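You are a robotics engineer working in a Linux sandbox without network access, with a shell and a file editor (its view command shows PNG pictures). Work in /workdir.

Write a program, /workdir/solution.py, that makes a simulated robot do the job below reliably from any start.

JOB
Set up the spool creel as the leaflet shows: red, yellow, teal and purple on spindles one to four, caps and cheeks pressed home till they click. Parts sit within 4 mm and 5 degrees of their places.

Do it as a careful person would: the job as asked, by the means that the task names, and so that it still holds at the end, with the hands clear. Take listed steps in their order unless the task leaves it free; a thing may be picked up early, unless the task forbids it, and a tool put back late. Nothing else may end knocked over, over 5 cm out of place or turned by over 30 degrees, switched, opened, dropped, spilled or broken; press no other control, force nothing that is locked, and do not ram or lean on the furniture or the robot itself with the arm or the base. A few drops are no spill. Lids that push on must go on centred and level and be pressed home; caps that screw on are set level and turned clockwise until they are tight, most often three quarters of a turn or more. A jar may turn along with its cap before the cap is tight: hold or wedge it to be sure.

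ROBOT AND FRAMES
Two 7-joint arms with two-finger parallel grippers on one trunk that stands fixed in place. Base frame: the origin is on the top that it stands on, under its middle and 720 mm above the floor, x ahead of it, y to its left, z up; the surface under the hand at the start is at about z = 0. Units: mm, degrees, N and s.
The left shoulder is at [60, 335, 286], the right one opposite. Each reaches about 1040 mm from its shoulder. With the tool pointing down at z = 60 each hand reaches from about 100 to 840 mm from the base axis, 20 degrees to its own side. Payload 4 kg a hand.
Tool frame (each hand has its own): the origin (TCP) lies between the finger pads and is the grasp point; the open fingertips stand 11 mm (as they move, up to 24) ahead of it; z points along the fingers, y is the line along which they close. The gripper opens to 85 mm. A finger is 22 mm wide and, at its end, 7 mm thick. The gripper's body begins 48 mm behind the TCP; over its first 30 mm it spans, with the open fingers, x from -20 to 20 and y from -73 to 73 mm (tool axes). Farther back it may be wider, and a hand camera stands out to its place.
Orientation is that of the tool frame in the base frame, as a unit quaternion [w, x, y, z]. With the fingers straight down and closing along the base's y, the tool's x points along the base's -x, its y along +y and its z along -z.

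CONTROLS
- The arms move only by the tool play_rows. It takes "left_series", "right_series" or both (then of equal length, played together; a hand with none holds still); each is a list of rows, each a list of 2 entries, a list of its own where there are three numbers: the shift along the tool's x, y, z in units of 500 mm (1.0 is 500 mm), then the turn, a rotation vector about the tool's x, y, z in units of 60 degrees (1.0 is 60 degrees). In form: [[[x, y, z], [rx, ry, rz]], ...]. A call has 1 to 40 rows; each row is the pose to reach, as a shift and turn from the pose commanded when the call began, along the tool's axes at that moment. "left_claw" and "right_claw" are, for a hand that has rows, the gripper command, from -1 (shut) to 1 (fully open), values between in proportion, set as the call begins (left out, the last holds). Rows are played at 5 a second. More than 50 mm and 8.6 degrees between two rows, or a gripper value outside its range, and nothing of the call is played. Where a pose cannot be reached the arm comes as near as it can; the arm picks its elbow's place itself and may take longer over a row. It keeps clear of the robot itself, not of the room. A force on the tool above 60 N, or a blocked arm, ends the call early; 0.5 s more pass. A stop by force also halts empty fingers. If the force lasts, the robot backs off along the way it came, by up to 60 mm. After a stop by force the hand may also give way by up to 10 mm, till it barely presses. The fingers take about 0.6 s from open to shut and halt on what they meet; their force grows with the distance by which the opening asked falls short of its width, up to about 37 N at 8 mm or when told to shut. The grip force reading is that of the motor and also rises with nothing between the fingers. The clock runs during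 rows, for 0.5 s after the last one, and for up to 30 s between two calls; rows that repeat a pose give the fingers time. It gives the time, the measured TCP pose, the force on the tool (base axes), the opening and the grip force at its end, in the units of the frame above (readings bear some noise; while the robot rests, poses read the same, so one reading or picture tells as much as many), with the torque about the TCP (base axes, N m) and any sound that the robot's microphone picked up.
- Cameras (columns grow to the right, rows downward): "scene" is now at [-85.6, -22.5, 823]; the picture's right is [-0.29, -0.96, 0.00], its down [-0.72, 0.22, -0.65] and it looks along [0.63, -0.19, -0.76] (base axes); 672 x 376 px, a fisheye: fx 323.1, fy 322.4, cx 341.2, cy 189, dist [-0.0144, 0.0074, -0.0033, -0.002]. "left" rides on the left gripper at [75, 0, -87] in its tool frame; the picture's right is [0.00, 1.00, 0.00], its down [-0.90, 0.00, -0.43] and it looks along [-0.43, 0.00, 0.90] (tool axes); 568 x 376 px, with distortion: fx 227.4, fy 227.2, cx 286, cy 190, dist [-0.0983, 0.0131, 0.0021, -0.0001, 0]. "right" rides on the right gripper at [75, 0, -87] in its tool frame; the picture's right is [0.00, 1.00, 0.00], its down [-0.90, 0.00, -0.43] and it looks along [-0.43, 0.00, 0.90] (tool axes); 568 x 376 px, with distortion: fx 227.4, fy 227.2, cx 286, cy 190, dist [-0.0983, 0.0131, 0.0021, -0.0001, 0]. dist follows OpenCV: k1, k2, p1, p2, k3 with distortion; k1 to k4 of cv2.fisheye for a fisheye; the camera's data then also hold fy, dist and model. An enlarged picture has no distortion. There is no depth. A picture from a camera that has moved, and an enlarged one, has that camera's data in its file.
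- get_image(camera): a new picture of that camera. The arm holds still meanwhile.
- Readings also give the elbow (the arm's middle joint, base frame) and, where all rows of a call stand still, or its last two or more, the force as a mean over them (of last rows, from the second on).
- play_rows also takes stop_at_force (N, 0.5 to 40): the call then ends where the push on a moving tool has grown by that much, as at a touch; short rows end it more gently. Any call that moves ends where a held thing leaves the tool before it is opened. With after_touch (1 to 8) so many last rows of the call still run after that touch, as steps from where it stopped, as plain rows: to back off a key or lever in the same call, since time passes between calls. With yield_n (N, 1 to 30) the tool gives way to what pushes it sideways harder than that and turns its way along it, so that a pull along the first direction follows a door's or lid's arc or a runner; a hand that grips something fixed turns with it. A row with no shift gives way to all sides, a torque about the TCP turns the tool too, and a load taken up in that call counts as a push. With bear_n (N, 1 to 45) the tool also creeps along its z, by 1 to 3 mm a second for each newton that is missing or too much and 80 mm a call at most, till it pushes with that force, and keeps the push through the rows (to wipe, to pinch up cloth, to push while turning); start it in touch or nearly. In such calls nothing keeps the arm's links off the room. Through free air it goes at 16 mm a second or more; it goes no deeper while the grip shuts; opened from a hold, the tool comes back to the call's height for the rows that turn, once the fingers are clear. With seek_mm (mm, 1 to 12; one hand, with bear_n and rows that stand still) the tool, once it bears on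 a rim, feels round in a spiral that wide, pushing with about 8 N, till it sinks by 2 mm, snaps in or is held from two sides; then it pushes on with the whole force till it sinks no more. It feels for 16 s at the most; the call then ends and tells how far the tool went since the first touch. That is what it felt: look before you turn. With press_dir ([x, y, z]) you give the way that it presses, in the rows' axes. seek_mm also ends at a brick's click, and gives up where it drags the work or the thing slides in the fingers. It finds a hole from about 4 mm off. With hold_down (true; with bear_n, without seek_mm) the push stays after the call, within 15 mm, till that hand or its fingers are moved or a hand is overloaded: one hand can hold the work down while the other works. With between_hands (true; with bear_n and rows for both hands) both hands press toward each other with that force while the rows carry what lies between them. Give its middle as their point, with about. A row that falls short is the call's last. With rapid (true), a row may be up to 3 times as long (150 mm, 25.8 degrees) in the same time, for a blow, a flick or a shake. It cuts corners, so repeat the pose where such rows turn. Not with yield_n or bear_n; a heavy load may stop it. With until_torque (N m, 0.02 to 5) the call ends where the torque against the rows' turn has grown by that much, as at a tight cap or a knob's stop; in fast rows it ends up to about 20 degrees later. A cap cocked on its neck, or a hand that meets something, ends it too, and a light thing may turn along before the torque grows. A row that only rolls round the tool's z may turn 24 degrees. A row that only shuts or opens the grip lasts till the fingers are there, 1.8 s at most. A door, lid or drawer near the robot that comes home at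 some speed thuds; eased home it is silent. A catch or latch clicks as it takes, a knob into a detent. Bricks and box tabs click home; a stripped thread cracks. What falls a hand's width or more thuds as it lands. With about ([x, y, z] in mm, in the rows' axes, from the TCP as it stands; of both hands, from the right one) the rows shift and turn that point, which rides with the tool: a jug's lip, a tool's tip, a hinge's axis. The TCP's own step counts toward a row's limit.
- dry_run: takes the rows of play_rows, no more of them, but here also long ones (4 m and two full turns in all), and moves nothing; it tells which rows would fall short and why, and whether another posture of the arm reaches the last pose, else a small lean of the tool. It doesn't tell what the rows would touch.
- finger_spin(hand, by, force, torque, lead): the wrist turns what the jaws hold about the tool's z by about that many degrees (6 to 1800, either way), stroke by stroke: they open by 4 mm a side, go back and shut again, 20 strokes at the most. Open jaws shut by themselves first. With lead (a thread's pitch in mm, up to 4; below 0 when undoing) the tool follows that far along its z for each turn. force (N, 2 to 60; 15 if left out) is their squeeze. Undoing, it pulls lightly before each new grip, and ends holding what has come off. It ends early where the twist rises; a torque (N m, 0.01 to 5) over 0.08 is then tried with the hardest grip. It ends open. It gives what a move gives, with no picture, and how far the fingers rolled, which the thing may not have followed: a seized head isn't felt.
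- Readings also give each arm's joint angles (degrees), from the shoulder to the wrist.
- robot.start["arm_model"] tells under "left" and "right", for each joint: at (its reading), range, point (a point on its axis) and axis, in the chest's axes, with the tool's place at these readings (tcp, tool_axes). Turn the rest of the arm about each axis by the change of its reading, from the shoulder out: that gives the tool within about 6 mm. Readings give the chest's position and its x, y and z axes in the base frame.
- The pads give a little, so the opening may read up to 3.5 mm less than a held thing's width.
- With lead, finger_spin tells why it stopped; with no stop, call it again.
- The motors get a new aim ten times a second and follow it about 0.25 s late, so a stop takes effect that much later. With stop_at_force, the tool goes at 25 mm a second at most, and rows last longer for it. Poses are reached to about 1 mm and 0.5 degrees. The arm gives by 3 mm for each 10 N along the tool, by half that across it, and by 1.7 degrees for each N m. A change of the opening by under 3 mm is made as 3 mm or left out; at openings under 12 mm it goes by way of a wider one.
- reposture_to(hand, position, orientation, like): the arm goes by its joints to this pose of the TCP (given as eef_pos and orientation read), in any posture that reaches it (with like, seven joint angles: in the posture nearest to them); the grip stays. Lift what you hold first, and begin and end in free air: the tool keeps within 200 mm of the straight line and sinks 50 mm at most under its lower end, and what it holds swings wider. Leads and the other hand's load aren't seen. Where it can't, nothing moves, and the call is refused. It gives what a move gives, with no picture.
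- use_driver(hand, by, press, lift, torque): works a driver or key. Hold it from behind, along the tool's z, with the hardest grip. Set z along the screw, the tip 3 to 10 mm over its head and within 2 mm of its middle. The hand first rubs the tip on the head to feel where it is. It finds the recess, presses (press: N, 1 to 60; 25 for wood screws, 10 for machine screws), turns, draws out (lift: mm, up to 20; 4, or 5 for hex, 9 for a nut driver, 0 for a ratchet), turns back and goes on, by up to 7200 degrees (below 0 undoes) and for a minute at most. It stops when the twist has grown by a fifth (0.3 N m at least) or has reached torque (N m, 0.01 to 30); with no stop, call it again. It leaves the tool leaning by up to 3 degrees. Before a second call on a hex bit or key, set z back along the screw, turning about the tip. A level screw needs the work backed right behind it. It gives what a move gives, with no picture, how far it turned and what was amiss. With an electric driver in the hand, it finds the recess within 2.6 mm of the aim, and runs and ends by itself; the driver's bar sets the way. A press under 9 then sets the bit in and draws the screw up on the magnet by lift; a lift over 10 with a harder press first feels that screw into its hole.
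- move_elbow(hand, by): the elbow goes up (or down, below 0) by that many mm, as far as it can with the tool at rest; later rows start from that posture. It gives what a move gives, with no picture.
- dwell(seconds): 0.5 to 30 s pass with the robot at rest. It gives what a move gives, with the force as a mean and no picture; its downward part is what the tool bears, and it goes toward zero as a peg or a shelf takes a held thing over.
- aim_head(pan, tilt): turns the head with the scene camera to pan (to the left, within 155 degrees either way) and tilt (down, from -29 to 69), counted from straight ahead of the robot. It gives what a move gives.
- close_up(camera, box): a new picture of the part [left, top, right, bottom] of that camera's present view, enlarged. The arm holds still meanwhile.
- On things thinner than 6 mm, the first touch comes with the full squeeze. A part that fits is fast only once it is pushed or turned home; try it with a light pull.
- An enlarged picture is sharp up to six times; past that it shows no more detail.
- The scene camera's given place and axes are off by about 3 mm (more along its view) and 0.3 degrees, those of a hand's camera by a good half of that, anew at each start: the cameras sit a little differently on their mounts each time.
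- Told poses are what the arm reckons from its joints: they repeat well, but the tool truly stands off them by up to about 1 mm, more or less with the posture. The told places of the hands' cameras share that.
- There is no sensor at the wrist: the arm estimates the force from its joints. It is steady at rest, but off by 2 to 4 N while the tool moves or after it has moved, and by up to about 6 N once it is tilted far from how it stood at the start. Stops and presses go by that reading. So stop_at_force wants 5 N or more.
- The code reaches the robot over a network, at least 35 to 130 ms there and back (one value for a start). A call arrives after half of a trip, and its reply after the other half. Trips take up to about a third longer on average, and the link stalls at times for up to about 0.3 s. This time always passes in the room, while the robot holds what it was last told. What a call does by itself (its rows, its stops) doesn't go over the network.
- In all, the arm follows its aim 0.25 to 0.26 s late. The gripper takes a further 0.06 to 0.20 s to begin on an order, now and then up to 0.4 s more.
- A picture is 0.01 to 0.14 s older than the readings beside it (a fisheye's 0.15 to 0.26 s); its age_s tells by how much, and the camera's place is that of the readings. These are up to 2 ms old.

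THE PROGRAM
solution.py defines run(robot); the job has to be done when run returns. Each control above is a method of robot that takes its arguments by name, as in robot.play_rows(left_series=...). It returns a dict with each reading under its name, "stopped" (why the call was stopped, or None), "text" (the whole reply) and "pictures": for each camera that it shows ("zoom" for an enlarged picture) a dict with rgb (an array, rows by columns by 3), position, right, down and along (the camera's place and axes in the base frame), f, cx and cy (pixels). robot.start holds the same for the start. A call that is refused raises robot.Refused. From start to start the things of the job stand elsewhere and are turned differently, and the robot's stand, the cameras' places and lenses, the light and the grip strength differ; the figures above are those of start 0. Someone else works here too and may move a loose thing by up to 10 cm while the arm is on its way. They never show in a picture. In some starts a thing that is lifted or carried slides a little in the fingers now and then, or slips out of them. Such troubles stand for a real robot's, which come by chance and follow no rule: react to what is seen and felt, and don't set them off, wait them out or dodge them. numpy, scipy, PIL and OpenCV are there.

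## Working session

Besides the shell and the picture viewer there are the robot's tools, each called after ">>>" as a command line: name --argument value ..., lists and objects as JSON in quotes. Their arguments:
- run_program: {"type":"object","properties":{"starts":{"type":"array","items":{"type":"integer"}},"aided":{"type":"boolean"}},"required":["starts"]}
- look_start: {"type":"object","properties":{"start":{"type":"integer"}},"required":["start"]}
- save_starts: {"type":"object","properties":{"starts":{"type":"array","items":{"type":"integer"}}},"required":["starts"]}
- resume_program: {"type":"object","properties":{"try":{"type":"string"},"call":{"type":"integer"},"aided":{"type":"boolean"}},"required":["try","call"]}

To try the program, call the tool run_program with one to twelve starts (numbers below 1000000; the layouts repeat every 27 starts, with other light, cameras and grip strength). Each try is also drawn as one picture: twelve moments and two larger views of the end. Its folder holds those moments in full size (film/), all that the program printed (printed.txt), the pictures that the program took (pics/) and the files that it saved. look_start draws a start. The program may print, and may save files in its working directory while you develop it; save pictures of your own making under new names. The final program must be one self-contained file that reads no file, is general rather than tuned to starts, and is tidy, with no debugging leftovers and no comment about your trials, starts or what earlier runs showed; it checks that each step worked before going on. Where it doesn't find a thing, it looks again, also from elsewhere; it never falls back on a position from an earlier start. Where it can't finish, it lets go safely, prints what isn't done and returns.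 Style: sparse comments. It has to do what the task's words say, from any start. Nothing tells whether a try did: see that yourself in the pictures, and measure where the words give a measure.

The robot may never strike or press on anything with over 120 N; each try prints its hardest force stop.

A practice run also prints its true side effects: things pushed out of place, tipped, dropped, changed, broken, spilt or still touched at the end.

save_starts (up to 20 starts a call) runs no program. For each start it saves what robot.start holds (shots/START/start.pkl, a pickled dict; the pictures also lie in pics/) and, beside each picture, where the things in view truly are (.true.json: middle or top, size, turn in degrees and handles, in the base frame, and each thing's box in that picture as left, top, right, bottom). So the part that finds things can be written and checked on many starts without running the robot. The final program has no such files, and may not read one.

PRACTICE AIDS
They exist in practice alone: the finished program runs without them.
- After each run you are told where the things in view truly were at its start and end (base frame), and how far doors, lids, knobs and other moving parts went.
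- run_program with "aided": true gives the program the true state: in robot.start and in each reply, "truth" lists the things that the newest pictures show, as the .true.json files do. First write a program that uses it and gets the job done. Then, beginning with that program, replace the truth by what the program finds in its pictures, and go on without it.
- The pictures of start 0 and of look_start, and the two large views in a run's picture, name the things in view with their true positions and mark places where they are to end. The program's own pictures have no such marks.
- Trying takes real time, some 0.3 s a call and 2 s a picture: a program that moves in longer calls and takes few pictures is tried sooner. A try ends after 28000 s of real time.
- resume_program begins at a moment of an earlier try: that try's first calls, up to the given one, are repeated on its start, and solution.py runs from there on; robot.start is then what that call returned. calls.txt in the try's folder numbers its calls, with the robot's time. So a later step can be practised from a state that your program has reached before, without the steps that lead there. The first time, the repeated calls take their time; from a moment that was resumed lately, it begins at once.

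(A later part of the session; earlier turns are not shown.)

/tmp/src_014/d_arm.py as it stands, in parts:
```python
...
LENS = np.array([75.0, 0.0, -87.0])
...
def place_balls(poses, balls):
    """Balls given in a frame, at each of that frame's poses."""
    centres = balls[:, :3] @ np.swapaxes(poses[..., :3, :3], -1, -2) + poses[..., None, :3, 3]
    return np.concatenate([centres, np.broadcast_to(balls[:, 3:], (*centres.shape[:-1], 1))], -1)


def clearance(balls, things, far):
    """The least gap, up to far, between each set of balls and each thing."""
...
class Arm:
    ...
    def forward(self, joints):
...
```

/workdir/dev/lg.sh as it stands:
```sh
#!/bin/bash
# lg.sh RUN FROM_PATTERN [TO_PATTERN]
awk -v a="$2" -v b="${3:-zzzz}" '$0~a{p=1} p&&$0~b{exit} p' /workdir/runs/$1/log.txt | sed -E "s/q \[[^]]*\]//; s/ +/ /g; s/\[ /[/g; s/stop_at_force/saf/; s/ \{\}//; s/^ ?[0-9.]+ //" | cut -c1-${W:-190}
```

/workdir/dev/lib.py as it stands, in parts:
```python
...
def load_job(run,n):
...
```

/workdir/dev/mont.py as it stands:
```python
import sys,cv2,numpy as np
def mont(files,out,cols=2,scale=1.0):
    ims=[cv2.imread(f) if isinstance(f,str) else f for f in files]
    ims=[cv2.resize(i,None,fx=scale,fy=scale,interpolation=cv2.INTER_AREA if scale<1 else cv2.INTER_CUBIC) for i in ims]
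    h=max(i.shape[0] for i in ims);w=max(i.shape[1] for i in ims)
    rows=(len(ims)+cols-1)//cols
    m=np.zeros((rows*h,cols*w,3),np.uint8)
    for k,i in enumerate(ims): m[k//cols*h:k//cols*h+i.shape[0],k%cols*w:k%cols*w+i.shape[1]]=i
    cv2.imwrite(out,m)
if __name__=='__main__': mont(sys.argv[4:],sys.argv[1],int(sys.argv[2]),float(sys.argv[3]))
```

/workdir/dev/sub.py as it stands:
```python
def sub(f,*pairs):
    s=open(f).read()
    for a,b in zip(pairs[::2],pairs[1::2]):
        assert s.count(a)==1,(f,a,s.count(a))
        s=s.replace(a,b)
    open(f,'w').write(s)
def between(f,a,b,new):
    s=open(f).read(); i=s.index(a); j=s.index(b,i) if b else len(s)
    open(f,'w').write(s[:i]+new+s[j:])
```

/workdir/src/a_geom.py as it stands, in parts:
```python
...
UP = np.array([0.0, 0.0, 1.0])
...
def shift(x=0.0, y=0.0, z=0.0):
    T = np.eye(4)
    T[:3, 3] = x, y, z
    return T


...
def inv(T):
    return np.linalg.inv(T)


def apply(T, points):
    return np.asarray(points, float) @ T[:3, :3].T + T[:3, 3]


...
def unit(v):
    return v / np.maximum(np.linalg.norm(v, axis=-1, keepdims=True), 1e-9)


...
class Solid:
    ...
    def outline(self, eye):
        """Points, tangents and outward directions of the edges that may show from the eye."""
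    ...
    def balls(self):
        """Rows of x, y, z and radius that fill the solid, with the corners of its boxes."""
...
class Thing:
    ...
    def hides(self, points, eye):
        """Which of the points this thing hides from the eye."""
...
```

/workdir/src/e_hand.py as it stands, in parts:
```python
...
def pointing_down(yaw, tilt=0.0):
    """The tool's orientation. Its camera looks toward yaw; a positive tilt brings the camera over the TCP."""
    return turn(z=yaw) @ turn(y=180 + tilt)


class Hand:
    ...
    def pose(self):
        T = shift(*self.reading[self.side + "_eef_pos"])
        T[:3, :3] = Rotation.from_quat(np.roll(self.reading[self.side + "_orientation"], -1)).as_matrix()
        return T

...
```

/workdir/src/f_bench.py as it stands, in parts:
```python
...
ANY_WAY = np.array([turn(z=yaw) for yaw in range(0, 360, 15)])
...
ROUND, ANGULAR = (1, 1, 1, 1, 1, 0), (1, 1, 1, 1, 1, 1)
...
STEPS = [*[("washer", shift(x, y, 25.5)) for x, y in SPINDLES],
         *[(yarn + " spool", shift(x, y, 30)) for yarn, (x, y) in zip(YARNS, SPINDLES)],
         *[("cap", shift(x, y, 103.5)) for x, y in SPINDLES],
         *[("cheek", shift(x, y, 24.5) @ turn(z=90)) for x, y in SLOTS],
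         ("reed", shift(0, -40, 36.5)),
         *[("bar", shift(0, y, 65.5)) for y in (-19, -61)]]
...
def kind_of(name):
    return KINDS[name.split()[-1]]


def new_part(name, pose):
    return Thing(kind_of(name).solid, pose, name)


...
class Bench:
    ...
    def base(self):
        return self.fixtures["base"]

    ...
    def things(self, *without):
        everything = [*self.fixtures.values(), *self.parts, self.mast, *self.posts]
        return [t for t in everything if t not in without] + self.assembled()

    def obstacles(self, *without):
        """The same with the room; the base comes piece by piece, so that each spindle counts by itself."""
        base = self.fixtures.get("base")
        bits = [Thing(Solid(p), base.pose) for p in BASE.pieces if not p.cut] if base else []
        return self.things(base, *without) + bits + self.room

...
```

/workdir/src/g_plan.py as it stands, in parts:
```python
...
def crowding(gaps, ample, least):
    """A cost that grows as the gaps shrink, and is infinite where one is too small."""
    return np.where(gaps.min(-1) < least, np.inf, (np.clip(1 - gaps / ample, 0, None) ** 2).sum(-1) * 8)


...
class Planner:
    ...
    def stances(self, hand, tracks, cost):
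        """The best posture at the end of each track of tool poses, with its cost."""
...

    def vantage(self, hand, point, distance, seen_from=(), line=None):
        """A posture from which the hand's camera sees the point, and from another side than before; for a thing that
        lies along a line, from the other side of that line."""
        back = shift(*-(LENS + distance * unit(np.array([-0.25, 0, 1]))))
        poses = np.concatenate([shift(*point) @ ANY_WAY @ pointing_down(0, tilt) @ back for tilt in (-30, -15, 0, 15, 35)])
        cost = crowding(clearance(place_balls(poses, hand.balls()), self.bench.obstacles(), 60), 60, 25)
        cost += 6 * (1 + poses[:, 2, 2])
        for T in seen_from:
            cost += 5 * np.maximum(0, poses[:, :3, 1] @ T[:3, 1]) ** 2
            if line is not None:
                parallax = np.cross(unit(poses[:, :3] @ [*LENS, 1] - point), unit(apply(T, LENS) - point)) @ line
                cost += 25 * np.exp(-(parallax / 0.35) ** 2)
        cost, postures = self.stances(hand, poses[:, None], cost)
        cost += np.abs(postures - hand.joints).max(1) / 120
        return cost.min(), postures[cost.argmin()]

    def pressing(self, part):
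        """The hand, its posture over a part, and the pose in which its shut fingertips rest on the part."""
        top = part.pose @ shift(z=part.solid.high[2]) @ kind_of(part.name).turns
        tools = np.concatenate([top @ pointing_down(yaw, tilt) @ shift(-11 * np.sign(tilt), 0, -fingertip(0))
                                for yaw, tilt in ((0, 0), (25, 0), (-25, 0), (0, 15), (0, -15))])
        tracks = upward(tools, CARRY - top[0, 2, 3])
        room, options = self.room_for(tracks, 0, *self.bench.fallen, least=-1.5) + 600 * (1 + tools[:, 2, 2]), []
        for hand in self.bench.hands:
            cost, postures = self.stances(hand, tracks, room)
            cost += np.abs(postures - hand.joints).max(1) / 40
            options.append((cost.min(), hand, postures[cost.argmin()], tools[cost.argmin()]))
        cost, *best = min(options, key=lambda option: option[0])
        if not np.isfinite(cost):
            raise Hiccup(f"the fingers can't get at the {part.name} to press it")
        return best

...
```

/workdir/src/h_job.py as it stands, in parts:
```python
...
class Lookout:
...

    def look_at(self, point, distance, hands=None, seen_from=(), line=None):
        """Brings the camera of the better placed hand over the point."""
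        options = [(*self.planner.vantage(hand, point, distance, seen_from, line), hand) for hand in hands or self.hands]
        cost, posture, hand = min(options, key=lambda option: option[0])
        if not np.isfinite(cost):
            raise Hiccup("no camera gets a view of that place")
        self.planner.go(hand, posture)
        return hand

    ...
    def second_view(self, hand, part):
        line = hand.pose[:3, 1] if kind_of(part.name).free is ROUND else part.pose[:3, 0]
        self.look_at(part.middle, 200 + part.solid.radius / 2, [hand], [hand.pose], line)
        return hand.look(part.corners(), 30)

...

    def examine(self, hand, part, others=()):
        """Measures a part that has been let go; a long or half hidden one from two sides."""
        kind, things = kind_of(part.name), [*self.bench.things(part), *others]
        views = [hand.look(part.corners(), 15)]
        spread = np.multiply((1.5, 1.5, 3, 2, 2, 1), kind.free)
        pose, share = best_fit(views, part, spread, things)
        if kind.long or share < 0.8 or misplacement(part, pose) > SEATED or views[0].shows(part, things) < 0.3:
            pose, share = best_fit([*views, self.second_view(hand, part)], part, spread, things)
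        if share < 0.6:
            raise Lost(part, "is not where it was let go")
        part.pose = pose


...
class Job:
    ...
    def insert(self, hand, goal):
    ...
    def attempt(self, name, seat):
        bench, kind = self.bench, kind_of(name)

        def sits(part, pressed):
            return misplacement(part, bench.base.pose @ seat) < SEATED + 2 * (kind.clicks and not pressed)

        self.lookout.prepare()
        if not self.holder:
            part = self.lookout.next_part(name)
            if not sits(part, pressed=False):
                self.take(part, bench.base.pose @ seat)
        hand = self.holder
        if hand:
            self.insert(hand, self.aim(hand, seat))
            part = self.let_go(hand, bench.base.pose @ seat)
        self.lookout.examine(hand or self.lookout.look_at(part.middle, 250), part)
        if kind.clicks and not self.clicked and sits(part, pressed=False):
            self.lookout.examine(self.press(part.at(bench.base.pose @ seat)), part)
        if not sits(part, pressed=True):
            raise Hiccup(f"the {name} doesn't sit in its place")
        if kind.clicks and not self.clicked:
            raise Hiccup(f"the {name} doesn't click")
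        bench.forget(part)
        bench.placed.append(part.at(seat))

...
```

```bash
cd /workdir; cat > /tmp/e.py <<'E'
import sys; sys.path.insert(0,'/workdir/dev')
from sub import *
between('src/g_plan.py','    def vantage(','    def pressing(','''    def vantage(self, hand, point, distance, seen_from=(), part=None):
        """A posture from which the hand's camera sees the point, and from another side than before. A part there is
        to be hidden little, and to be seen in depth from the two sides together."""
        back = shift(*-(LENS + distance * unit(np.array([-0.25, 0, 1]))))
        poses = np.concatenate([shift(*point) @ ANY_WAY @ pointing_down(0, tilt) @ back for tilt in (-30, -15, 0, 15, 35)])
        eyes = poses[:, :3] @ [*LENS, 1]
        cost = crowding(clearance(place_balls(poses, hand.balls()), self.bench.obstacles(), 60), 60, 25)
        cost += 6 * (1 + poses[:, 2, 2])
        for T in seen_from:
            cost += 5 * np.maximum(0, poses[:, :3, 1] @ T[:3, 1]) ** 2
            if part:
                line = T[:3, 1] if kind_of(part.name).free is ROUND else part.pose[:3, 0]
                cost += 25 * np.exp(-(np.cross(unit(eyes - point), unit(apply(T, LENS) - point)) @ line / 0.35) ** 2)
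        if part:
            marks = apply(part.pose, np.random.default_rng(0).choice(part.solid.outline(1e3 * UP)[0], 24))
            hidden = [thing.hides(np.tile(marks, (len(eyes), 1)), np.repeat(eyes, 24, 0)) for thing in self.bench.things(part)]
            cost += 40 * np.any(hidden, 0).reshape(-1, 24).mean(1)
        cost, postures = self.stances(hand, poses[:, None], cost)
        cost += np.abs(postures - hand.joints).max(1) / 120
        return cost.min(), postures[cost.argmin()]

''')
sub('src/h_job.py','seen_from=(), line=None):','seen_from=(), part=None):','distance, seen_from, line), hand)','distance, seen_from, part), hand)',
'''        line = hand.pose[:3, 1] if kind_of(part.name).free is ROUND else part.pose[:3, 0]
        self.look_at(part.middle, 200 + part.solid.radius / 2, [hand], [hand.pose], line)
''','''        self.look_at(part.middle, 200 + part.solid.radius / 2, [hand], [hand.pose], part)
''','self.lookout.look_at(part.middle, 250), part)','self.lookout.look_at(part.middle, 250, part=part), part)',
'''    def examine(self, hand, part, others=()):''','''    def examine(self, hand, part):''','[*self.bench.things(part), *others]','self.bench.things(part)',
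'(1.5, 1.5, 3, 2, 2, 1)','(0.8, 0.8, 1.2, 0.8, 0.8, 0.5)')
E
python3 /tmp/e.py; cat > dev/t3.py <<'E'
from lib import *
job=load_job('021_start11',455); b=job.bench; pl=job.planner
part=new_part('bar',b.base.pose@STEPS[-1][1]); h=job.hands[0]
T=shift(227.8,-57.2,165.6)@pointing_down(175)
t=time.process_time(); c,q=pl.vantage(h,part.middle,260,[T],part); print(c,q,apply(inv(b.base.pose)@h.arm.forward(q[None])[0][0],LENS),time.process_time()-t)
E
dev/py dev/t3.py; dev/build.sh dev/log.py
```

```text
8.914311870087301 [71.15 32.41  0.   78.81  4.83 83.03 17.65] [   8.91 -187.27  292.82] 0.08313698799999997
```

>>> run_program --starts '[9,10,13,15,16,17,18,19]'

```text
start 9: the program ran to its end; ended at 1021 s after 525 calls; force stops 0; side effects: none; picture: runs/022_start9/film.png
truly, at the start (base frame, mm): creel base middle [342.0, -174.0, 58.0], turned -82.0 degrees; felt brake washer middle [244.0, 212.0, 19.0], turned -90.0 degrees; red yarn spool middle [112.0, 208.0, 35.0], turned 55.0 degrees; felt brake washer middle [298.0, 212.0, 19.0], turned -90.0 degrees; yellow yarn spool middle [314.0, 130.0, 35.0], turned -116.0 degrees; felt brake washer middle [352.0, 212.0, 19.0], turned -90.0 degrees; teal yarn spool middle [454.0, 109.0, 35.0], turned -171.0 degrees; felt brake washer middle [406.0, 212.0, 19.0], turned -90.0 degrees; purple yarn spool middle [240.0, 37.0, 35.0], turned 29.0 degrees; tension bar middle [259.0, -470.0, 21.0], turned -102.0 degrees; tension bar middle [247.0, -523.0, 21.0], turned -102.0 degrees; reed middle [235.0, -578.0, 47.0], turned -12.0 degrees; stop cap middle [200.0, 121.0, 10.0], turned -10.0 degrees; stop cap middle [280.0, 377.0, 10.0], turned 117.0 degrees; stop cap middle [553.0, 259.0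, 10.0], turned 126.0 degrees; stop cap middle [387.0, 64.0, 10.0], turned 134.0 degrees
truly, at the end (base frame, mm): creel base middle [342.0, -174.0, 58.0], turned -82.0 degrees; red yarn spool middle [373.0, -64.0, 65.0], turned 18.0 degrees; yellow yarn spool middle [383.0, -132.0, 65.0], turned -138.0 degrees; felt brake washer middle [402.0, -272.0, 28.0], turned -52.0 degrees; teal yarn spool middle [392.0, -203.0, 65.0], turned -179.0 degrees; felt brake washer middle [383.0, -134.0, 28.0], turned 74.0 degrees; purple yarn spool middle [401.0, -272.0, 65.0], turned -39.0 degrees; tension bar middle [323.0, -177.0, 66.0], turned 8.0 degrees; tension bar middle [281.0, -183.0, 66.0], turned 8.0 degrees; reed middle [301.0, -178.0, 68.0], turned 98.0 degrees; stop cap middle [374.0, -64.0, 113.0], turned -90.0 degrees; stop cap middle [384.0, -133.0, 113.0], turned 170.0 degrees; stop cap middle [393.0, -203.0, 113.0], turned 89.0 degrees; stop cap middle [402.0, -272.0, 113.0], turned 81.0 degrees; slotted cheek middle [289.0, -81.0, 47.0], turned -83.0 degrees; slotted cheek middle [315.0, -279.0, 47.0], turned -82.0 degrees
The creel is set up.
sim 1021 s, 525 calls, cpu 35

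start 10: the program ran to its end; ended at 1708 s after 810 calls; force stops 0; side effects: none; picture: runs/022_start10/film.png
truly, at the start (base frame, mm): creel base middle [332.0, -171.0, 58.0], turned -88.0 degrees; felt brake washer middle [308.0, 192.0, 19.0], turned -82.0 degrees; red yarn spool middle [175.0, -60.0, 35.0], turned -172.0 degrees; felt brake washer middle [362.0, 199.0, 19.0], turned -82.0 degrees; yellow yarn spool middle [136.0, 192.0, 35.0], turned -55.0 degrees; felt brake washer middle [415.0, 207.0, 19.0], turned -82.0 degrees; teal yarn spool middle [262.0, 368.0, 35.0], turned -140.0 degrees; felt brake washer middle [469.0, 214.0, 19.0], turned -82.0 degrees; purple yarn spool middle [173.0, 42.0, 35.0], turned 171.0 degrees; tension bar middle [304.0, -487.0, 21.0], turned -89.0 degrees; tension bar middle [305.0, -542.0, 21.0], turned -89.0 degrees; reed middle [306.0, -598.0, 47.0], turned 1.0 degrees; stop cap middle [209.0, 105.0, 10.0], turned 88.0 degrees; stop cap middle [310.0, 88.0, 10.0], turned 116.0 degrees; stop cap middle [356.0, 61.0, 10.0], turned 15.0 degrees; stop cap middle [313.0, 39.0, 10.0], turned 51.0 degrees
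truly, at the end (base frame, mm): creel base middle [332.0, -171.0, 58.0], turned -88.0 degrees; felt brake washer middle [382.0, -275.0, 28.0], turned -108.0 degrees; red yarn spool middle [376.0, -66.0, 65.0], turned -125.0 degrees; felt brake washer middle [379.0, -204.0, 28.0], turned -157.0 degrees; yellow yarn spool middle [377.0, -135.0, 65.0], turned -88.0 degrees; felt brake washer middle [376.0, -64.0, 28.0], turned -139.0 degrees; teal yarn spool middle [381.0, -205.0, 65.0], turned -24.0 degrees; felt brake washer middle [377.0, -135.0, 28.0], turned -164.0 degrees; purple yarn spool middle [382.0, -274.0, 65.0], turned 82.0 degrees; tension bar middle [304.0, -487.0, 21.0], turned -89.0 degrees; tension bar middle [305.0, -542.0, 21.0], turned -89.0 degrees; reed middle [281.0, 440.0, 31.0], turned 1.0 degrees; stop cap middle [375.0, -65.0, 113.0], turned 45.0 degrees; stop cap middle [380.0, -205.0, 113.0], turned 24.0 degrees; stop cap middle [382.0, -275.0, 113.0], turned -44.0 degrees; stop cap middle [377.0, -135.0, 113.0], turned 67.0 degrees
Stopped: no reed is to be seen.
Not done: reed, bar, bar.
sim 1708 s, 800 calls, cpu 137

start 13: the program ran to its end; ended at 1036 s after 537 calls; force stops 0; side effects: none; picture: runs/022_start13/film.png
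truly, at the start (base frame, mm): creel base middle [272.0, -117.0, 58.0], turned 9.0 degrees; felt brake washer middle [235.0, 303.0, 19.0], turned -94.0 degrees; red yarn spool middle [335.0, 202.0, 35.0], turned -121.0 degrees; felt brake washer middle [288.0, 300.0, 19.0], turned -94.0 degrees; yellow yarn spool middle [45.0, 87.0, 35.0], turned 99.0 degrees; felt brake washer middle [342.0, 296.0, 19.0], turned -94.0 degrees; teal yarn spool middle [103.0, 219.0, 35.0], turned 106.0 degrees; felt brake washer middle [396.0, 292.0, 19.0], turned -94.0 degrees; purple yarn spool middle [387.0, 93.0, 35.0], turned -83.0 degrees; tension bar middle [285.0, -384.0, 21.0], turned -66.0 degrees; tension bar middle [308.0, -434.0, 21.0], turned -66.0 degrees; reed middle [331.0, -485.0, 47.0], turned 24.0 degrees; stop cap middle [403.0, 427.0, 10.0], turned 4.0 degrees; stop cap middle [618.0, 169.0, 10.0], turned -180.0 degrees; stop cap middle [301.0, 117.0, 10.0], turned -20.0 degrees; stop cap middle [493.0, 327.0, 10.0], turned 17.0 degrees
truly, at the end (base frame, mm): creel base middle [272.0, -117.0, 58.0], turned 9.0 degrees; felt brake washer middle [368.0, -53.0, 28.0], turned -133.0 degrees; red yarn spool middle [161.0, -86.0, 65.0], turned -143.0 degrees; felt brake washer middle [161.0, -87.0, 28.0], turned 137.0 degrees; yellow yarn spool middle [231.0, -76.0, 65.0], turned 77.0 degrees; felt brake washer middle [300.0, -64.0, 28.0], turned -131.0 degrees; teal yarn spool middle [299.0, -65.0, 65.0], turned 113.0 degrees; felt brake washer middle [230.0, -75.0, 28.0], turned 139.0 degrees; purple yarn spool middle [368.0, -54.0, 65.0], turned -149.0 degrees; tension bar middle [275.0, -135.0, 66.0], turned -81.0 degrees; tension bar middle [281.0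, -176.0, 66.0], turned 99.0 degrees; reed middle [279.0, -156.0, 68.0], turned 9.0 degrees; stop cap middle [230.0, -76.0, 113.0], turned -92.0 degrees; stop cap middle [299.0, -65.0, 113.0], turned 115.0 degrees; stop cap middle [161.0, -87.0, 113.0], turned -56.0 degrees; stop cap middle [368.0, -54.0, 113.0], turned -78.0 degrees
The creel is set up.
sim 1036 s, 537 calls, cpu 37

start 15: the program ran to its end; ended at 932 s after 482 calls; force stops 0; side effects: none; picture: runs/022_start15/film.png
truly, at the start (base frame, mm): creel base middle [290.0, -54.0, 58.0], turned -90.0 degrees; felt brake washer middle [241.0, 313.0, 19.0], turned -93.0 degrees; red yarn spool middle [550.0, 160.0, 35.0], turned 115.0 degrees; felt brake washer middle [295.0, 310.0, 19.0], turned -93.0 degrees; yellow yarn spool middle [470.0, 124.0, 35.0], turned 89.0 degrees; felt brake washer middle [349.0, 307.0, 19.0], turned -93.0 degrees; teal yarn spool middle [318.0, 197.0, 35.0], turned 176.0 degrees; felt brake washer middle [403.0, 303.0, 19.0], turned -93.0 degrees; purple yarn spool middle [239.0, 149.0, 35.0], turned 123.0 degrees; tension bar middle [306.0, -351.0, 21.0], turned -93.0 degrees; tension bar middle [303.0, -406.0, 21.0], turned -93.0 degrees; reed middle [300.0, -461.0, 47.0], turned -3.0 degrees; stop cap middle [401.0, 437.0, 10.0], turned 173.0 degrees; stop cap middle [131.0, 189.0, 10.0], turned 70.0 degrees; stop cap middle [173.0, 166.0, 10.0], turned 74.0 degrees; slotted cheek middle [245.0, -278.0, 43.0], turned -93.0 degrees
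truly, at the end (base frame, mm): creel base middle [290.0, -54.0, 58.0], turned -90.0 degrees; red yarn spool middle [337.0, 52.0, 65.0], turned 129.0 degrees; felt brake washer middle [337.0, 51.0, 28.0], turned -75.0 degrees; yellow yarn spool middle [337.0, -20.0, 65.0], turned 74.0 degrees; felt brake washer middle [338.0, -19.0, 28.0], turned 104.0 degrees; teal yarn spool middle [337.0, -89.0, 65.0], turned 132.0 degrees; felt brake washer middle [338.0, -159.0, 28.0], turned -81.0 degrees; purple yarn spool middle [337.0, -159.0, 65.0], turned 33.0 degrees; tension bar middle [272.0, -54.0, 66.0], turned 0.0 degrees; tension bar middle [229.0, -55.0, 66.0], turned -180.0 degrees; reed middle [250.0, -55.0, 68.0], turned 90.0 degrees; stop cap middle [337.0, -19.0, 113.0], turned 112.0 degrees; stop cap middle [337.0, 51.0, 113.0], turned 10.0 degrees; stop cap middle [337.0, -159.0, 113.0], turned 14.0 degrees; stop cap middle [337.0, -89.0, 113.0], turned 160.0 degrees; slotted cheek middle [250.0, 46.0, 47.0], turned -90.0 degrees
The creel is set up.
sim 932 s, 482 calls, cpu 33

start 16: the program ran to its end; ended at 1074 s after 538 calls; force stops 0; side effects: none; picture: runs/022_start16/film.png
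truly, at the start (base frame, mm): creel base middle [260.0, -102.0, 58.0], turned -169.0 degrees; felt brake washer middle [307.0, 316.0, 19.0], turned -92.0 degrees; red yarn spool middle [297.0, 153.0, 35.0], turned 7.0 degrees; felt brake washer middle [361.0, 315.0, 19.0], turned -92.0 degrees; yellow yarn spool middle [444.0, 223.0, 35.0], turned -95.0 degrees; felt brake washer middle [415.0, 313.0, 19.0], turned -92.0 degrees; teal yarn spool middle [97.0, 137.0, 35.0], turned -86.0 degrees; felt brake washer middle [469.0, 311.0, 19.0], turned -92.0 degrees; purple yarn spool middle [360.0, 491.0, 35.0], turned 64.0 degrees; tension bar middle [270.0, -373.0, 21.0], turned -71.0 degrees; tension bar middle [288.0, -425.0, 21.0], turned -71.0 degrees; reed middle [306.0, -478.0, 47.0], turned 19.0 degrees; stop cap middle [261.0, 70.0, 10.0], turned 175.0 degrees; stop cap middle [364.0, 92.0, 10.0], turned -109.0 degrees; stop cap middle [408.0, 78.0, 10.0], turned -140.0 degrees; slotted cheek middle [186.0, -329.0, 43.0], turned -71.0 degrees
truly, at the end (base frame, mm): creel base middle [260.0, -102.0, 58.0], turned -169.0 degrees; felt brake washer middle [165.0, -168.0, 28.0], turned 147.0 degrees; red yarn spool middle [371.0, -129.0, 65.0], turned 3.0 degrees; felt brake washer middle [302.0, -141.0, 28.0], turned -9.0 degrees; yellow yarn spool middle [303.0, -143.0, 65.0], turned -115.0 degrees; felt brake washer middle [233.0, -155.0, 28.0], turned -64.0 degrees; teal yarn spool middle [234.0, -155.0, 65.0], turned -91.0 degrees; felt brake washer middle [371.0, -129.0, 28.0], turned -64.0 degrees; purple yarn spool middle [166.0, -168.0, 65.0], turned -2.0 degrees; tension bar middle [256.0, -84.0, 66.0], turned -79.0 degrees; tension bar middle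 [248.0, -42.0, 66.0], turned 101.0 degrees; reed middle [251.0, -63.0, 68.0], turned 11.0 degrees; stop cap middle [371.0, -129.0, 113.0], turned 95.0 degrees; stop cap middle [165.0, -168.0, 113.0], turned -14.0 degrees; stop cap middle [234.0, -155.0, 113.0], turned -158.0 degrees; stop cap middle [303.0, -142.0, 113.0], turned -130.0 degrees
The creel is set up.
sim 1074 s, 538 calls, cpu 44

start 17: the program ran to its end; ended at 946 s after 514 calls; force stops 0; side effects: none; picture: runs/022_start17/film.png
truly, at the start (base frame, mm): creel base middle [203.0, 21.0, 58.0], turned -87.0 degrees; red yarn spool middle [355.0, 230.0, 35.0], turned -111.0 degrees; felt brake washer middle [186.0, 422.0, 19.0], turned -83.0 degrees; yellow yarn spool middle [224.0, 264.0, 35.0], turned 101.0 degrees; felt brake washer middle [239.0, 428.0, 19.0], turned -83.0 degrees; teal yarn spool middle [432.0, 316.0, 35.0], turned -94.0 degrees; felt brake washer middle [293.0, 434.0, 19.0], turned -83.0 degrees; purple yarn spool middle [390.0, 30.0, 35.0], turned -1.0 degrees; tension bar middle [298.0, -290.0, 21.0], turned -88.0 degrees; tension bar middle [300.0, -345.0, 21.0], turned -88.0 degrees; reed middle [303.0, -400.0, 47.0], turned 2.0 degrees; stop cap middle [462.0, 551.0, 10.0], turned 40.0 degrees; stop cap middle [369.0, 373.0, 10.0], turned 73.0 degrees; stop cap middle [29.0, 196.0, 10.0], turned 96.0 degrees; stop cap middle [360.0, 317.0, 10.0], turned 177.0 degrees; slotted cheek middle [230.0, -223.0, 43.0], turned -88.0 degrees
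truly, at the end (base frame, mm): creel base middle [203.0, 21.0, 58.0], turned -87.0 degrees; red yarn spool middle [244.0, 128.0, 65.0], turned 75.0 degrees; yellow yarn spool middle [247.0, 58.0, 65.0], turned 58.0 degrees; felt brake washer middle [254.0, -83.0, 28.0], turned -36.0 degrees; teal yarn spool middle [252.0, -12.0, 65.0], turned -107.0 degrees; felt brake washer middle [245.0, 128.0, 28.0], turned -128.0 degrees; purple yarn spool middle [255.0, -83.0, 65.0], turned -45.0 degrees; tension bar middle [184.0, 19.0, 66.0], turned 3.0 degrees; tension bar middle [141.0, 18.0, 66.0], turned -177.0 degrees; reed middle [163.0, 18.0, 68.0], turned 92.0 degrees; stop cap middle [251.0, -12.0, 113.0], turned -62.0 degrees; stop cap middle [248.0, 58.0, 113.0], turned -29.0 degrees; stop cap middle [254.0, -82.0, 113.0], turned 113.0 degrees; stop cap middle [245.0, 127.0, 113.0], turned -135.0 degrees; slotted cheek middle [158.0, 119.0, 47.0], turned -88.0 degrees; slotted cheek middle [167.0, -81.0, 47.0], turned -88.0 degrees
The creel is set up.
sim 946 s, 514 calls, cpu 37

start 18: the program ran to its end; ended at 1135 s after 569 calls; force stops 0; side effects: none; picture: runs/022_start18/film.png
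truly, at the start (base frame, mm): creel base middle [269.0, 176.0, 58.0], turned -93.0 degrees; red yarn spool middle [46.0, 713.0, 35.0], turned 124.0 degrees; yellow yarn spool middle [256.0, 421.0, 35.0], turned 33.0 degrees; teal yarn spool middle [491.0, 388.0, 35.0], turned -163.0 degrees; felt brake washer middle [245.0, 528.0, 19.0], turned -87.0 degrees; purple yarn spool middle [37.0, 232.0, 35.0], turned -42.0 degrees; tension bar middle [241.0, -92.0, 21.0], turned -94.0 degrees; tension bar middle [237.0, -147.0, 21.0], turned -94.0 degrees; reed middle [233.0, -203.0, 47.0], turned -4.0 degrees; stop cap middle [372.0, 553.0, 10.0], turned 79.0 degrees; stop cap middle [305.0, 665.0, 10.0], turned 158.0 degrees; stop cap middle [564.0, 610.0, 10.0], turned -15.0 degrees; stop cap middle [404.0, 448.0, 10.0], turned -63.0 degrees; slotted cheek middle [181.0, -19.0, 43.0], turned -94.0 degrees; slotted cheek middle [291.0, -26.0, 43.0], turned -94.0 degrees; leaflet middle [531.0, 108.0, 133.0], turned -82.0 degrees
truly, at the end (base frame, mm): creel base middle [270.0, 176.0, 58.0], turned -93.0 degrees; red yarn spool middle [322.0, 279.0, 65.0], turned -11.0 degrees; yellow yarn spool middle [318.0, 210.0, 65.0], turned 60.0 degrees; teal yarn spool middle [314.0, 139.0, 65.0], turned 75.0 degrees; felt brake washer middle [312.0, 69.0, 28.0], turned 132.0 degrees; purple yarn spool middle [311.0, 69.0, 65.0], turned -180.0 degrees; tension bar middle [251.0, 176.0, 66.0], turned 177.0 degrees; tension bar middle [208.0, 180.0, 66.0], turned 177.0 degrees; reed middle [230.0, 179.0, 68.0], turned 87.0 degrees; stop cap middle [315.0, 139.0, 113.0], turned 17.0 degrees; stop cap middle [311.0, 69.0, 113.0], turned 95.0 degrees; stop cap middle [318.0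, 209.0, 113.0], turned -123.0 degrees; stop cap middle [321.0, 279.0, 113.0], turned -81.0 degrees; slotted cheek middle [234.0, 278.0, 47.0], turned 87.0 degrees; slotted cheek middle [225.0, 78.0, 47.0], turned -93.0 degrees
The creel is set up.
sim 1135 s, 569 calls, cpu 44

start 19: the program ran to its end; ended at 1672 s after 730 calls; force stops 0; side effects: none; picture: runs/022_start19/film.png
truly, at the start (base frame, mm): creel base middle [227.0, -40.0, 58.0], turned 0.0 degrees; felt brake washer middle [239.0, 410.0, 19.0], turned -90.0 degrees; red yarn spool middle [341.0, 122.0, 35.0], turned -135.0 degrees; felt brake washer middle [293.0, 410.0, 19.0], turned -90.0 degrees; yellow yarn spool middle [174.0, 318.0, 35.0], turned -63.0 degrees; felt brake washer middle [347.0, 410.0, 19.0], turned -90.0 degrees; teal yarn spool middle [378.0, 275.0, 35.0], turned -19.0 degrees; felt brake washer middle [401.0, 411.0, 19.0], turned -90.0 degrees; purple yarn spool middle [261.0, 294.0, 35.0], turned -73.0 degrees; tension bar middle [321.0, -264.0, 21.0], turned -87.0 degrees; tension bar middle [323.0, -319.0, 21.0], turned -87.0 degrees; reed middle [326.0, -374.0, 47.0], turned 3.0 degrees; stop cap middle [465.0, 552.0, 10.0], turned 92.0 degrees; stop cap middle [493.0, 507.0, 10.0], turned 102.0 degrees; stop cap middle [188.0, 94.0, 10.0], turned 141.0 degrees; slotted cheek middle [252.0, -198.0, 43.0], turned -87.0 degrees
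truly, at the end (base frame, mm): creel base middle [227.0, -40.0, 58.0], turned 0.0 degrees; felt brake washer middle [332.0, 7.0, 28.0], turned -88.0 degrees; red yarn spool middle [121.0, 7.0, 65.0], turned -91.0 degrees; felt brake washer middle [121.0, 7.0, 28.0], turned -119.0 degrees; yellow yarn spool middle [191.0, 8.0, 65.0], turned -36.0 degrees; felt brake washer middle [262.0, 7.0, 28.0], turned -134.0 degrees; teal yarn spool middle [262.0, 8.0, 65.0], turned 57.0 degrees; felt brake washer middle [191.0, 8.0, 28.0], turned -150.0 degrees; purple yarn spool middle [331.0, 7.0, 65.0], turned -58.0 degrees; tension bar middle [321.0, -264.0, 21.0], turned -87.0 degrees; tension bar middle [323.0, -319.0, 21.0], turned -87.0 degrees; reed middle [246.0, 199.0, 31.0], turned -1.0 degrees; stop cap middle [192.0, 7.0, 113.0], turned 47.0 degrees; stop cap middle [332.0, 7.0, 113.0], turned -18.0 degrees; stop cap middle [262.0, 7.0, 113.0], turned 97.0 degrees; stop cap middle [122.0, 7.0, 113.0], turned 55.0 degrees
Stopped: no reed is to be seen.
Not done: reed, bar, bar.
sim 1672 s, 730 calls, cpu 123
```

```bash
cd /workdir; for s in 9 10 13 15 16 17 18 19; do echo == $s; grep '!!' runs/022_start$s/log.txt | cut -c1-200;  done; W=200 dev/lg.sh 022_start10 'STEP reed' | head -n 75
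```

```text
== 9
 782.3 #415 !! insert Awkward the cheek doesn't find its way in
== 10
 375.6 #187 !! aim Lost the teal spool slipped out of the fingers
 397.8 #200 !! aim Hiccup reposture_to was refused: it found no way there; nothing moved
 397.8 #200 !! aim Hiccup reposture_to was refused: it found no way there; nothing moved
 397.8 #200 !! aim Hiccup reposture_to was refused: it found no way there; nothing moved
 397.8 #200 !! aim Hiccup reposture_to was refused: it found no way there; nothing moved
 397.8 #200 !! aim Hiccup reposture_to was refused: it found no way there; nothing moved
 397.8 #200 !! aim Hiccup reposture_to was refused: it found no way there; nothing moved
 397.8 #200 !! aim Hiccup reposture_to was refused: it found no way there; nothing moved
 397.8 #200 !! aim Hiccup reposture_to was refused: it found no way there; nothing moved
 397.8 #200 !! aim Hiccup reposture_to was refused: it found no way there; nothing moved
 404.1 #202 !! aim Hiccup reposture_to was refused: it found no way there; nothing moved
 554.7 #300 !! fetch Lost the cap doesn't show clearly
 865.2 #457 !! insert Awkward the reed doesn't find its way in
 942.2 #486 !! insert Awkward the reed doesn't find its way in
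 968.8 #496 !! fetch Lost the reed doesn't show clearly
== 13
 391.2 #197 !! fetch Lost the purple spool doesn't show clearly
 773.3 #419 !! insert Awkward the cheek doesn't find its way in
== 15
== 16
== 17
== 18
 375.6 #161 !! fetch Lost the red spool doesn't show clearly
 597.4 #273 !! fetch Lost the cap is gone
 849.0 #428 !! insert Awkward the cheek doesn't find its way in
== 19
 456.3 #214 !! fetch Lost the cap doesn't show clearly
 905.1 #440 !! insert Awkward the reed doesn't find its way in
 937.4 #455 !! fetch Lost the reed slipped out of the fingers
#433 STEP reed 
#433 TAKE reed 
#433 pick 0.1s (np.float64(3.2), 'right', [-27.0, 26.0, 15.0, 97.0, 7.0, 73.0, -141.0], 'spin', 0, 'tilt', 20, 'w', 6)
#433 FETCH reed right 
#434 repo l swing 0 [575.2 -24.8 631. ] F [-4.7 -0.2 0.4] gap 50.4 0.1 
#435 repo l swing 0 [320.3 328.8 1005.8] F [-5.9 2. -0.6] gap 50.4 0.0 
#436 repo r swing 0 [536.2 -526.8 564.5] F [0.8 0. 0.9] gap 19.3 0.0 
#437 repo r swing 0 [313.2 -602.4 205. ] F [-0.4 0.7 0.6] gap 19.3 0.0 
#438 play r fetch 1 {'right_claw': -0.55} [313.5 -602.3 205.3] F [-0.4 0.8 0.6] gap 19.3 0.0 
#439 fit 129 fetch* reed share 0.96 moved [0.32 3.95 -0.09 0.32 0.04 -0.24] at [305.17 -598.41 15.91] 0.5 err 
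#440 play r approach 8 {'saf': 10} [311. -598.9 116.3] F [-3.1 0.3 0.1] gap 19.3 0.0 
#441 fit 130 fetch* reed share 0.97 moved [0.08 -0.06 -0.19 -0.04 0.02 0.01] at [305.25 -598.47 15.72] 0.5 err 
#442 play r approach 5 {'saf': 10} [310.8 -599. 83.9] F [-0.5 1.9 0.2] gap 19.3 0.1 
#443 play r fetch 2 {'right_claw': -1.0} [310.8 -599. 84. ] F [-0.4 2.1 0.4] gap 5.9 28.1 
#444 play r fetch 2 {'saf': 20} [310.9 -598.7 100.1] F [0. 1.7 -1.8] gap 5.9 28.1 
#445 play r fetch 7 [309.7 -598.5 207.7] F [0.3 2.9 -1.3] gap 5.9 28.0 
#445 AIM right 
#446 repo r travel 0 [374.7 -356.4 248.4] F [-0.3 1. 0. ] gap 5.9 27.3 
#447 repo r travel 0 [269.6 -178.5 205.6] F [-0.2 0.7 1.5] gap 5.9 28.1 
#448 fit 131 check_load* reed share 0.88 moved [-1.04 -0.14 1.18 0.06 0.09 -0.34] at [269.99 -185.14 138.51] 91.3 err 
#449 fit 132 fitted base share 0.93 moved [0.77 0.55 -0.37 -0.01 0.01 0.18] at [331.2 -172.12 -0.37] -88.2 err 
#449 INSERT right 
#450 play r approach 6 {'saf': 10} [291.3 -167.6 155.1] F [-0.7 0.8 0.8] gap 5.9 27.5 
#451 play r settle 3 [290.5 -166.4 153.6] F [2. 1.8 2.2] gap 5.9 28.0 
#452 play r settle 3 [290.7 -166.5 153.4] F [0.6 0.2 1.5] gap 5.9 28.2 
#453 play r insert 19 {'saf': 8} [291.3 -168.4 116.8] F [1.9 -0.4 -0.7] gap 5.9 27.9 STOP
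#454 play r insert 4 {'bear_n': 8, 'seek_mm': 4} [291. -169.3 116.5] F [3.3 -1.3 8. ] gap 5.9 28.2 {'the right tool went since the first touch': [-0.4, -1.4, -0.4]} 
#455 play r insert 7 {'saf': 8} [290.9 -168.8 116.5] F [2.4 1.3 0.8] gap 5.9 28.4 STOP
#456 play r insert 4 {'bear_n': 8, 'seek_mm': 4} [291.4 -170.8 115.9] F [6.3 12.6 5.6] gap 6.7 28.6 {'the right tool went since the first touch': [0.3, -2.0, -0.5]} 
#457 play r insert 7 {'saf': 8} [291.5 -170.8 115.9] F [1.4 2.2 1.3] gap 6.4 28.6 STOP
#457 !! insert Awkward the reed doesn't find its way in
#457 RECOVER 
#458 play r rise 6 [291.6 -170.6 212.6] F [0. 2.4 -0.3] gap 5.9 28.4 
#458 SET_ASIDE right 
#459 play r set_aside 37 {'saf': 7} [291.8 -170.9 161.8] F [-0.7 1. 2.4] gap 5.9 28.0 STOP
#460 play r let_go 3 {'right_claw': -0.69} [291.8 -170.9 161.8] F [-0.5 1. 2.1] gap 12.9 0.1 
#461 play r rise 2 [291.6 -170.7 164. ] F [-1.1 1. -0.2] gap 12.9 0.0 
#461 TAKE reed 
#461 pick 0.1s (np.float64(2.3), 'left', [71.0, 28.0, 15.0, 90.0, -19.0, 49.0, 38.0], 'spin', 0, 'tilt', 20, 'w', 6)
#461 FETCH reed left 
#462 repo r travel 0 [293.3 -166.8 203.3] F [-1.3 1.8 1.6] gap 12.9 0.0 
#463 repo r swing 0 [510.9 -169.9 553.3] F [1.9 1.4 -3. ] gap 12.9 0.1 
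#464 repo r swing 0 [319.5 -328.6 1005.3] F [-1.8 1.7 -2. ] gap 12.9 0.1 
#465 repo l swing 0 [539.2 21.1 634.2] F [-2.9 2. -0.4] gap 50.4 0.1 
#466 repo l swing 0 [292. -175.5 212.8] F [-1.3 1.4 -1.1] gap 50.4 0.1 
#467 play l fetch 1 {'left_claw': -0.55} [292.1 -175.4 212.7] F [-1.3 1.5 -1.4] gap 19.6 0.0 
#468 fit 133 fetch* reed share 0.87 moved [1.88 0.78 -1.37 -0.6 -0.12 -0.06] at [290.89 -171.14 93.17] 94.2 err 
#469 play l approach 4 {'saf': 10} [290.3 -170.1 200.7] F [-0.2 1. 0. ] gap 19.6 0.1 
#470 fit 134 fetch* reed share 0.91 moved [0.86 0.2 -1.84 0.05 0.75 0.06] at [290.63 -170.18 91.4 ] 94.3 err 
#471 play l approach 6 {'saf': 10} [290.5 -168. 160.4] F [-0.2 -0.6 -1.1] gap 19.6 0.0 
#472 play l fetch 2 {'left_claw': -1.0} [290.5 -168. 160.5] F [-0.4 -0.8 -1. ] gap 5.9 27.9 
#473 play l fetch 2 {'saf': 20} [290.3 -169. 175.6] F [-1.2 0.8 -2.3] gap 5.9 27.6 
#474 play l fetch 3 [289.6 -167.9 213.4] F [-0.5 -0.7 -1. ] gap 5.9 27.9 
#474 AIM left 
#475 repo l travel 0 [271.4 -191.8 202.1] F [-0.8 1. -0.8] gap 5.9 27.8 
#476 fit 135 check_load* reed share 0.90 moved [-2.77 0.24 0.87 -0.16 0.19 -0.25] at [271.44 -200.09 134.04] 91.5 err 
#477 fit 136 fitted base share 0.89 moved [-0.58 -0.5 -0.36 0.01 0.02 0.01] at [330.68 -171.56 -0.36] -88.2 err 
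#477 INSERT left 
#478 play l approach 6 {'saf': 10} [290.9 -163.6 156.2] F [0.5 1. -2.6] gap 5.9 28.0 
#479 play l settle 3 [291.2 -165.1 153.9] F [2.4 1.8 -0.5] gap 5.9 27.9 
#480 play l settle 3 [290.9 -165.1 154.6] F [0.4 1.7 -0.3] gap 5.9 28.1 
#481 play l settle 3 [290.3 -164.2 154.3] F [0.8 -0.4 -0.8] gap 5.9 28.8 
#482 play l insert 19 {'saf': 8} [291. -164.1 114.1] F [0.8 -0.3 -0.2] gap 5.9 28.0 STOP
#483 play l insert 4 {'bear_n': 8, 'seek_mm': 4} [291.5 -167.3 113.4] F [0.3 4.2 10.2] gap 5.9 27.7 {'the left tool went since the first touch': [0.3, -2.9, -0.6]} 
#484 play l insert 6 {'saf': 8} [291.2 -167.3 113.3] F [0.7 0.8 0. ] gap 5.9 27.9 STOP
#485 play l insert 4 {'bear_n': 8, 'seek_mm': 4} [290.9 -164. 113.4] F [-0.6 0.3 -1.7] gap 5.9 28.1 {'the left tool went since the first touch': [-0.3, 3.0, -0.3]} STOP stopped in row 4 (left hand): i
#486 play l insert 6 {'saf': 8} [291. -164.2 113.4] F [0. -0.2 -3. ] gap 5.9 27.9 STOP
#486 !! insert Awkward the reed doesn't find its way in
#486 RECOVER 
#487 play l rise 6 [290.4 -164.4 208.2] F [-0.9 -0.5 -2.8] gap 5.9 27.5 
#487 SET_ASIDE left 
#488 repo l travel 0 [439.1 181.3 387. ] F [-0.6 0.1 -1.8] gap 5.9 28.2 
#489 repo l travel 0 [282.5 462.3 203.3] F [0.1 -0.2 -1.8] gap 5.9 27.6 
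#490 play l approach 9 {'saf': 10} [287.5 439.8 97.8] F [1.1 -0.9 -1.5] gap 5.9 27.2 
#491 play l set_aside 10 {'saf': 7} [287.8 440.3 82.6] F [-0.6 0.5 -0.7] gap 5.9 27.7 STOP
```

```bash
cd /workdir; W=200 dev/lg.sh 022_start10 '#491' | head -n 30;  W=200 dev/lg.sh 022_start19 'STEP reed' | grep -v "repo" | sed -n 8,48p; dev/py dev/mont.py /tmp/m.png 2 1 runs/022_start10/fits/13{1,2,3,6}.jpg
```

```text
#491 play l set_aside 10 {'saf': 7} [287.8 440.3 82.6] F [-0.6 0.5 -0.7] gap 5.9 27.7 STOP
#492 play l let_go 3 {'left_claw': -0.69} [287.8 440.3 82.6] F [-0.5 0.4 -0.7] gap 12.9 0.1 
#493 play l rise 6 [288. 439.7 164.7] F [-0.3 0.2 -1.4] gap 12.9 0.0 
#493 TAKE reed 
#493 pick 0.1s (np.float64(6.0), 'left', [17.0, 18.0, 45.0, 114.0, -4.0, 70.0, -150.0], 'spin', 0, 'tilt', 20, 'w', 6)
#493 FETCH reed left 
#494 repo l travel 0 [294.5 440. 204.3] F [0.9 1.1 -1.3] gap 12.9 0.1 
#495 play l fetch 1 {'left_claw': -0.55} [294.4 440. 204.2] F [0.5 1.2 -1.3] gap 18.8 0.3 
#496 fit 137 fetch* reed share 0.64 moved [-0.23 4.98 -0.07 0. -0. -0.19] at [279.77 444.98 -0.07] -0.2 err 
#496 fit 138 fetch* reed share 0.65 moved [-0.71 4.92 -1.56 0. -0. -0.21] at [279.29 444.92 -1.56] -0.2 err 
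#496 fit 139 fetch* reed share 0.68 moved [-0.15 -0.16 -0.22 0. -0. -0. ] at [279.14 444.77 -1.78] -0.2 err 
#496 !! fetch Lost the reed doesn't show clearly
#496 RECOVER 
#496 HUNT reed
#497 repo l travel 0 [269.7 458.1 301.3] F [-2.4 1.6 -0.9] gap 18.8 0.1 
#498 FIND_FALLEN left reed 
#499 repo l travel 0 [299.8 449.9 301.2] F [-1.1 1.4 -1.2] gap 18.8 0.1 
#500 FIND_FALLEN left reed 
#501 repo l travel 0 [111.2 490.9 152.7] F [-0.9 -0.7 -1.4] gap 18.8 0.2 
#503 repo l travel 0 [66.6 535.3 285.7] F [-1.6 -1.7 -2.5] gap 18.8 0.1 
#504 FIND_FALLEN left reed 
#505 repo l travel 0 [331.4 369. 162.9] F [0.6 1.1 -1.5] gap 18.8 0.0 
#507 repo l travel 0 [304.6 235.4 301.7] F [0.7 1.4 -0.9] gap 18.8 0.1 
#508 FIND_FALLEN left reed 
#509 repo l travel 0 [296.4 460.5 168.6] F [-0.5 0.5 0.1] gap 18.8 0.0 
#511 repo l travel 0 [287.3 653.8 301.1] F [-1.2 1.8 -2.4] gap 18.8 0.0 
#512 FIND_FALLEN left reed 
#513 repo l travel 0 [337.2 421.7 188.4] F [0.4 1.6 -1.8] gap 18.8 0.0 
#515 repo l travel 0 [487.5 419.6 300.9] F [0.5 -0.2 -0.2] gap 18.8 0.0 
#516 FIND_FALLEN left reed 
#419 fit 134 fetch* reed share 0.97 moved [0.2 0.05 -0.17 0.07 0.01 -0.03] at [324.74 -374.48 15.81] 2.7 err 
#420 play r approach 5 {'saf': 10} [329.9 -374.1 85.2] F [0.5 0.1 1.3] gap 18.5 0.2 
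#421 play r fetch 2 {'right_claw': -1.0} [330.1 -374.1 85.2] F [0.2 -1.1 1.1] gap 5.9 22.2 
#422 play r fetch 2 {'saf': 20} [330.6 -374.2 99.4] F [-0.2 -1.1 -0.3] gap 5.9 22.0 
#423 play r fetch 7 [329.7 -374.4 207.3] F [-0.5 0.5 -0.5] gap 5.9 22.0 
#423 AIM right 
#430 fit 135 check_load* reed share 0.92 moved [-2.39 -0.2 -0.28 0.09 -0.04 -0.08] at [206.23 -58.58 138.9 ] 0.1 err 
#431 fit 136 fitted base share 0.90 moved [-1.02 -0.27 -0.07 -0.01 0.02 0.02] at [225.07 -39.95 -0.07] 0.1 err 
#431 INSERT right 
#432 play r approach 6 {'saf': 10} [233.8 -79.4 158. ] F [1.3 -0.5 2. ] gap 5.9 22.0 
#433 play r settle 3 [233.2 -79.2 156.5] F [4. 0.3 1.3] gap 5.9 21.9 
#434 play r settle 3 [233.4 -79.4 156.7] F [3.6 1.2 1.4] gap 5.9 21.9 
#435 play r settle 3 [233.2 -79.1 156. ] F [3. -0.7 1.9] gap 5.9 22.0 
#436 play r insert 19 {'saf': 8} [232.4 -79.6 116.6] F [3.6 -0.1 0.7] gap 5.9 21.4 STOP
#437 play r insert 4 {'bear_n': 8, 'seek_mm': 4} [236.2 -79.1 112.7] F [1.2 -2.7 8.9] gap 5.9 22.1 {'the right tool went since the first touch': [3.5, 0.5, -2.1]} 
#438 play r insert 5 {'saf': 8} [235.8 -79.1 112.7] F [0. -2.5 0.5] gap 5.9 21.8 STOP
#439 play r insert 4 {'bear_n': 8, 'seek_mm': 4} [235.9 -79.4 112.3] F [1.6 -4.7 11.3] gap 5.9 22.2 {'the right tool went since the first touch': [0.1, -0.3, -0.5]} 
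#440 play r insert 5 {'saf': 8} [235.5 -79.5 112.3] F [-0.8 -3.3 3.2] gap 5.9 22.8 STOP
#440 !! insert Awkward the reed doesn't find its way in
#440 RECOVER 
#441 play r rise 6 [234.1 -79.1 211.5] F [0.2 -0.6 0.6] gap 5.9 22.5 
#441 SET_ASIDE right 
#443 play r approach 9 {'saf': 10} [246.8 200.5 100.1] F [-0.3 -0.5 1. ] gap 5.9 21.8 
#444 play r set_aside 10 {'saf': 7} [247.9 200.4 75.9] F [0.3 0.4 2.8] gap 5.9 21.4 STOP
#445 play r let_go 3 {'right_claw': -0.69} [247.9 200.4 75.8] F [0.6 0.4 2.5] gap 12.9 0.0 
#446 play r rise 6 [246.8 200.7 164.5] F [0.2 0. 1.2] gap 12.9 0.0 
#446 TAKE reed 
#446 pick 0.1s (np.float64(3.5), 'right', [61.0, 46.0, -0.0, 59.0, -18.0, 85.0, 122.0], 'spin', 0, 'tilt', 20, 'w', 6)
#446 FETCH reed right 
#448 play r fetch 1 {'right_claw': -0.55} [244.5 200.9 206.8] F [-0.4 -0.6 0.9] gap 18.8 0.0 
#449 fit 137 fetch* reed share 0.99 moved [-0.97 -0.48 -0.22 -0. 0. -0.06] at [239.03 199.52 -0.22] -0.1 err 
#450 play r approach 9 {'saf': 10} [245.1 199.6 100.4] F [0.2 -1.2 1.1] gap 18.8 0.2 
#451 fit 138 fetch* reed share 0.96 moved [-0.01 -0.52 -0.16 0. -0. -0.14] at [239.02 199. -0.37] -0.2 err 
#452 play r approach 5 {'saf': 10} [244.1 199. 68.2] F [0. -0.3 2.4] gap 18.8 0.1 
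#453 play r fetch 2 {'right_claw': -1.0} [244.2 199.1 68.3] F [-0.2 0. 2.4] gap 5.9 22.1 
#454 play r fetch 2 {'saf': 20} [245. 198.6 83.7] F [-0.3 0.2 -0.7] gap 5.9 22.1 
#455 play r fetch 8 [244.4 199.3 150.3] F [-0.6 0. 0.5] gap 0.0 18.3 STOP stopped in row 4 (right hand): the held thing left the tool; the commanded pose is now the measured one
#455 !! fetch Lost the reed slipped out of the fingers
#455 RECOVER 
#456 play r rise 2 [244. 198.8 163.9] F [-0.2 -0.7 0. ] gap 0.0 18.3 
#456 HUNT reed
```

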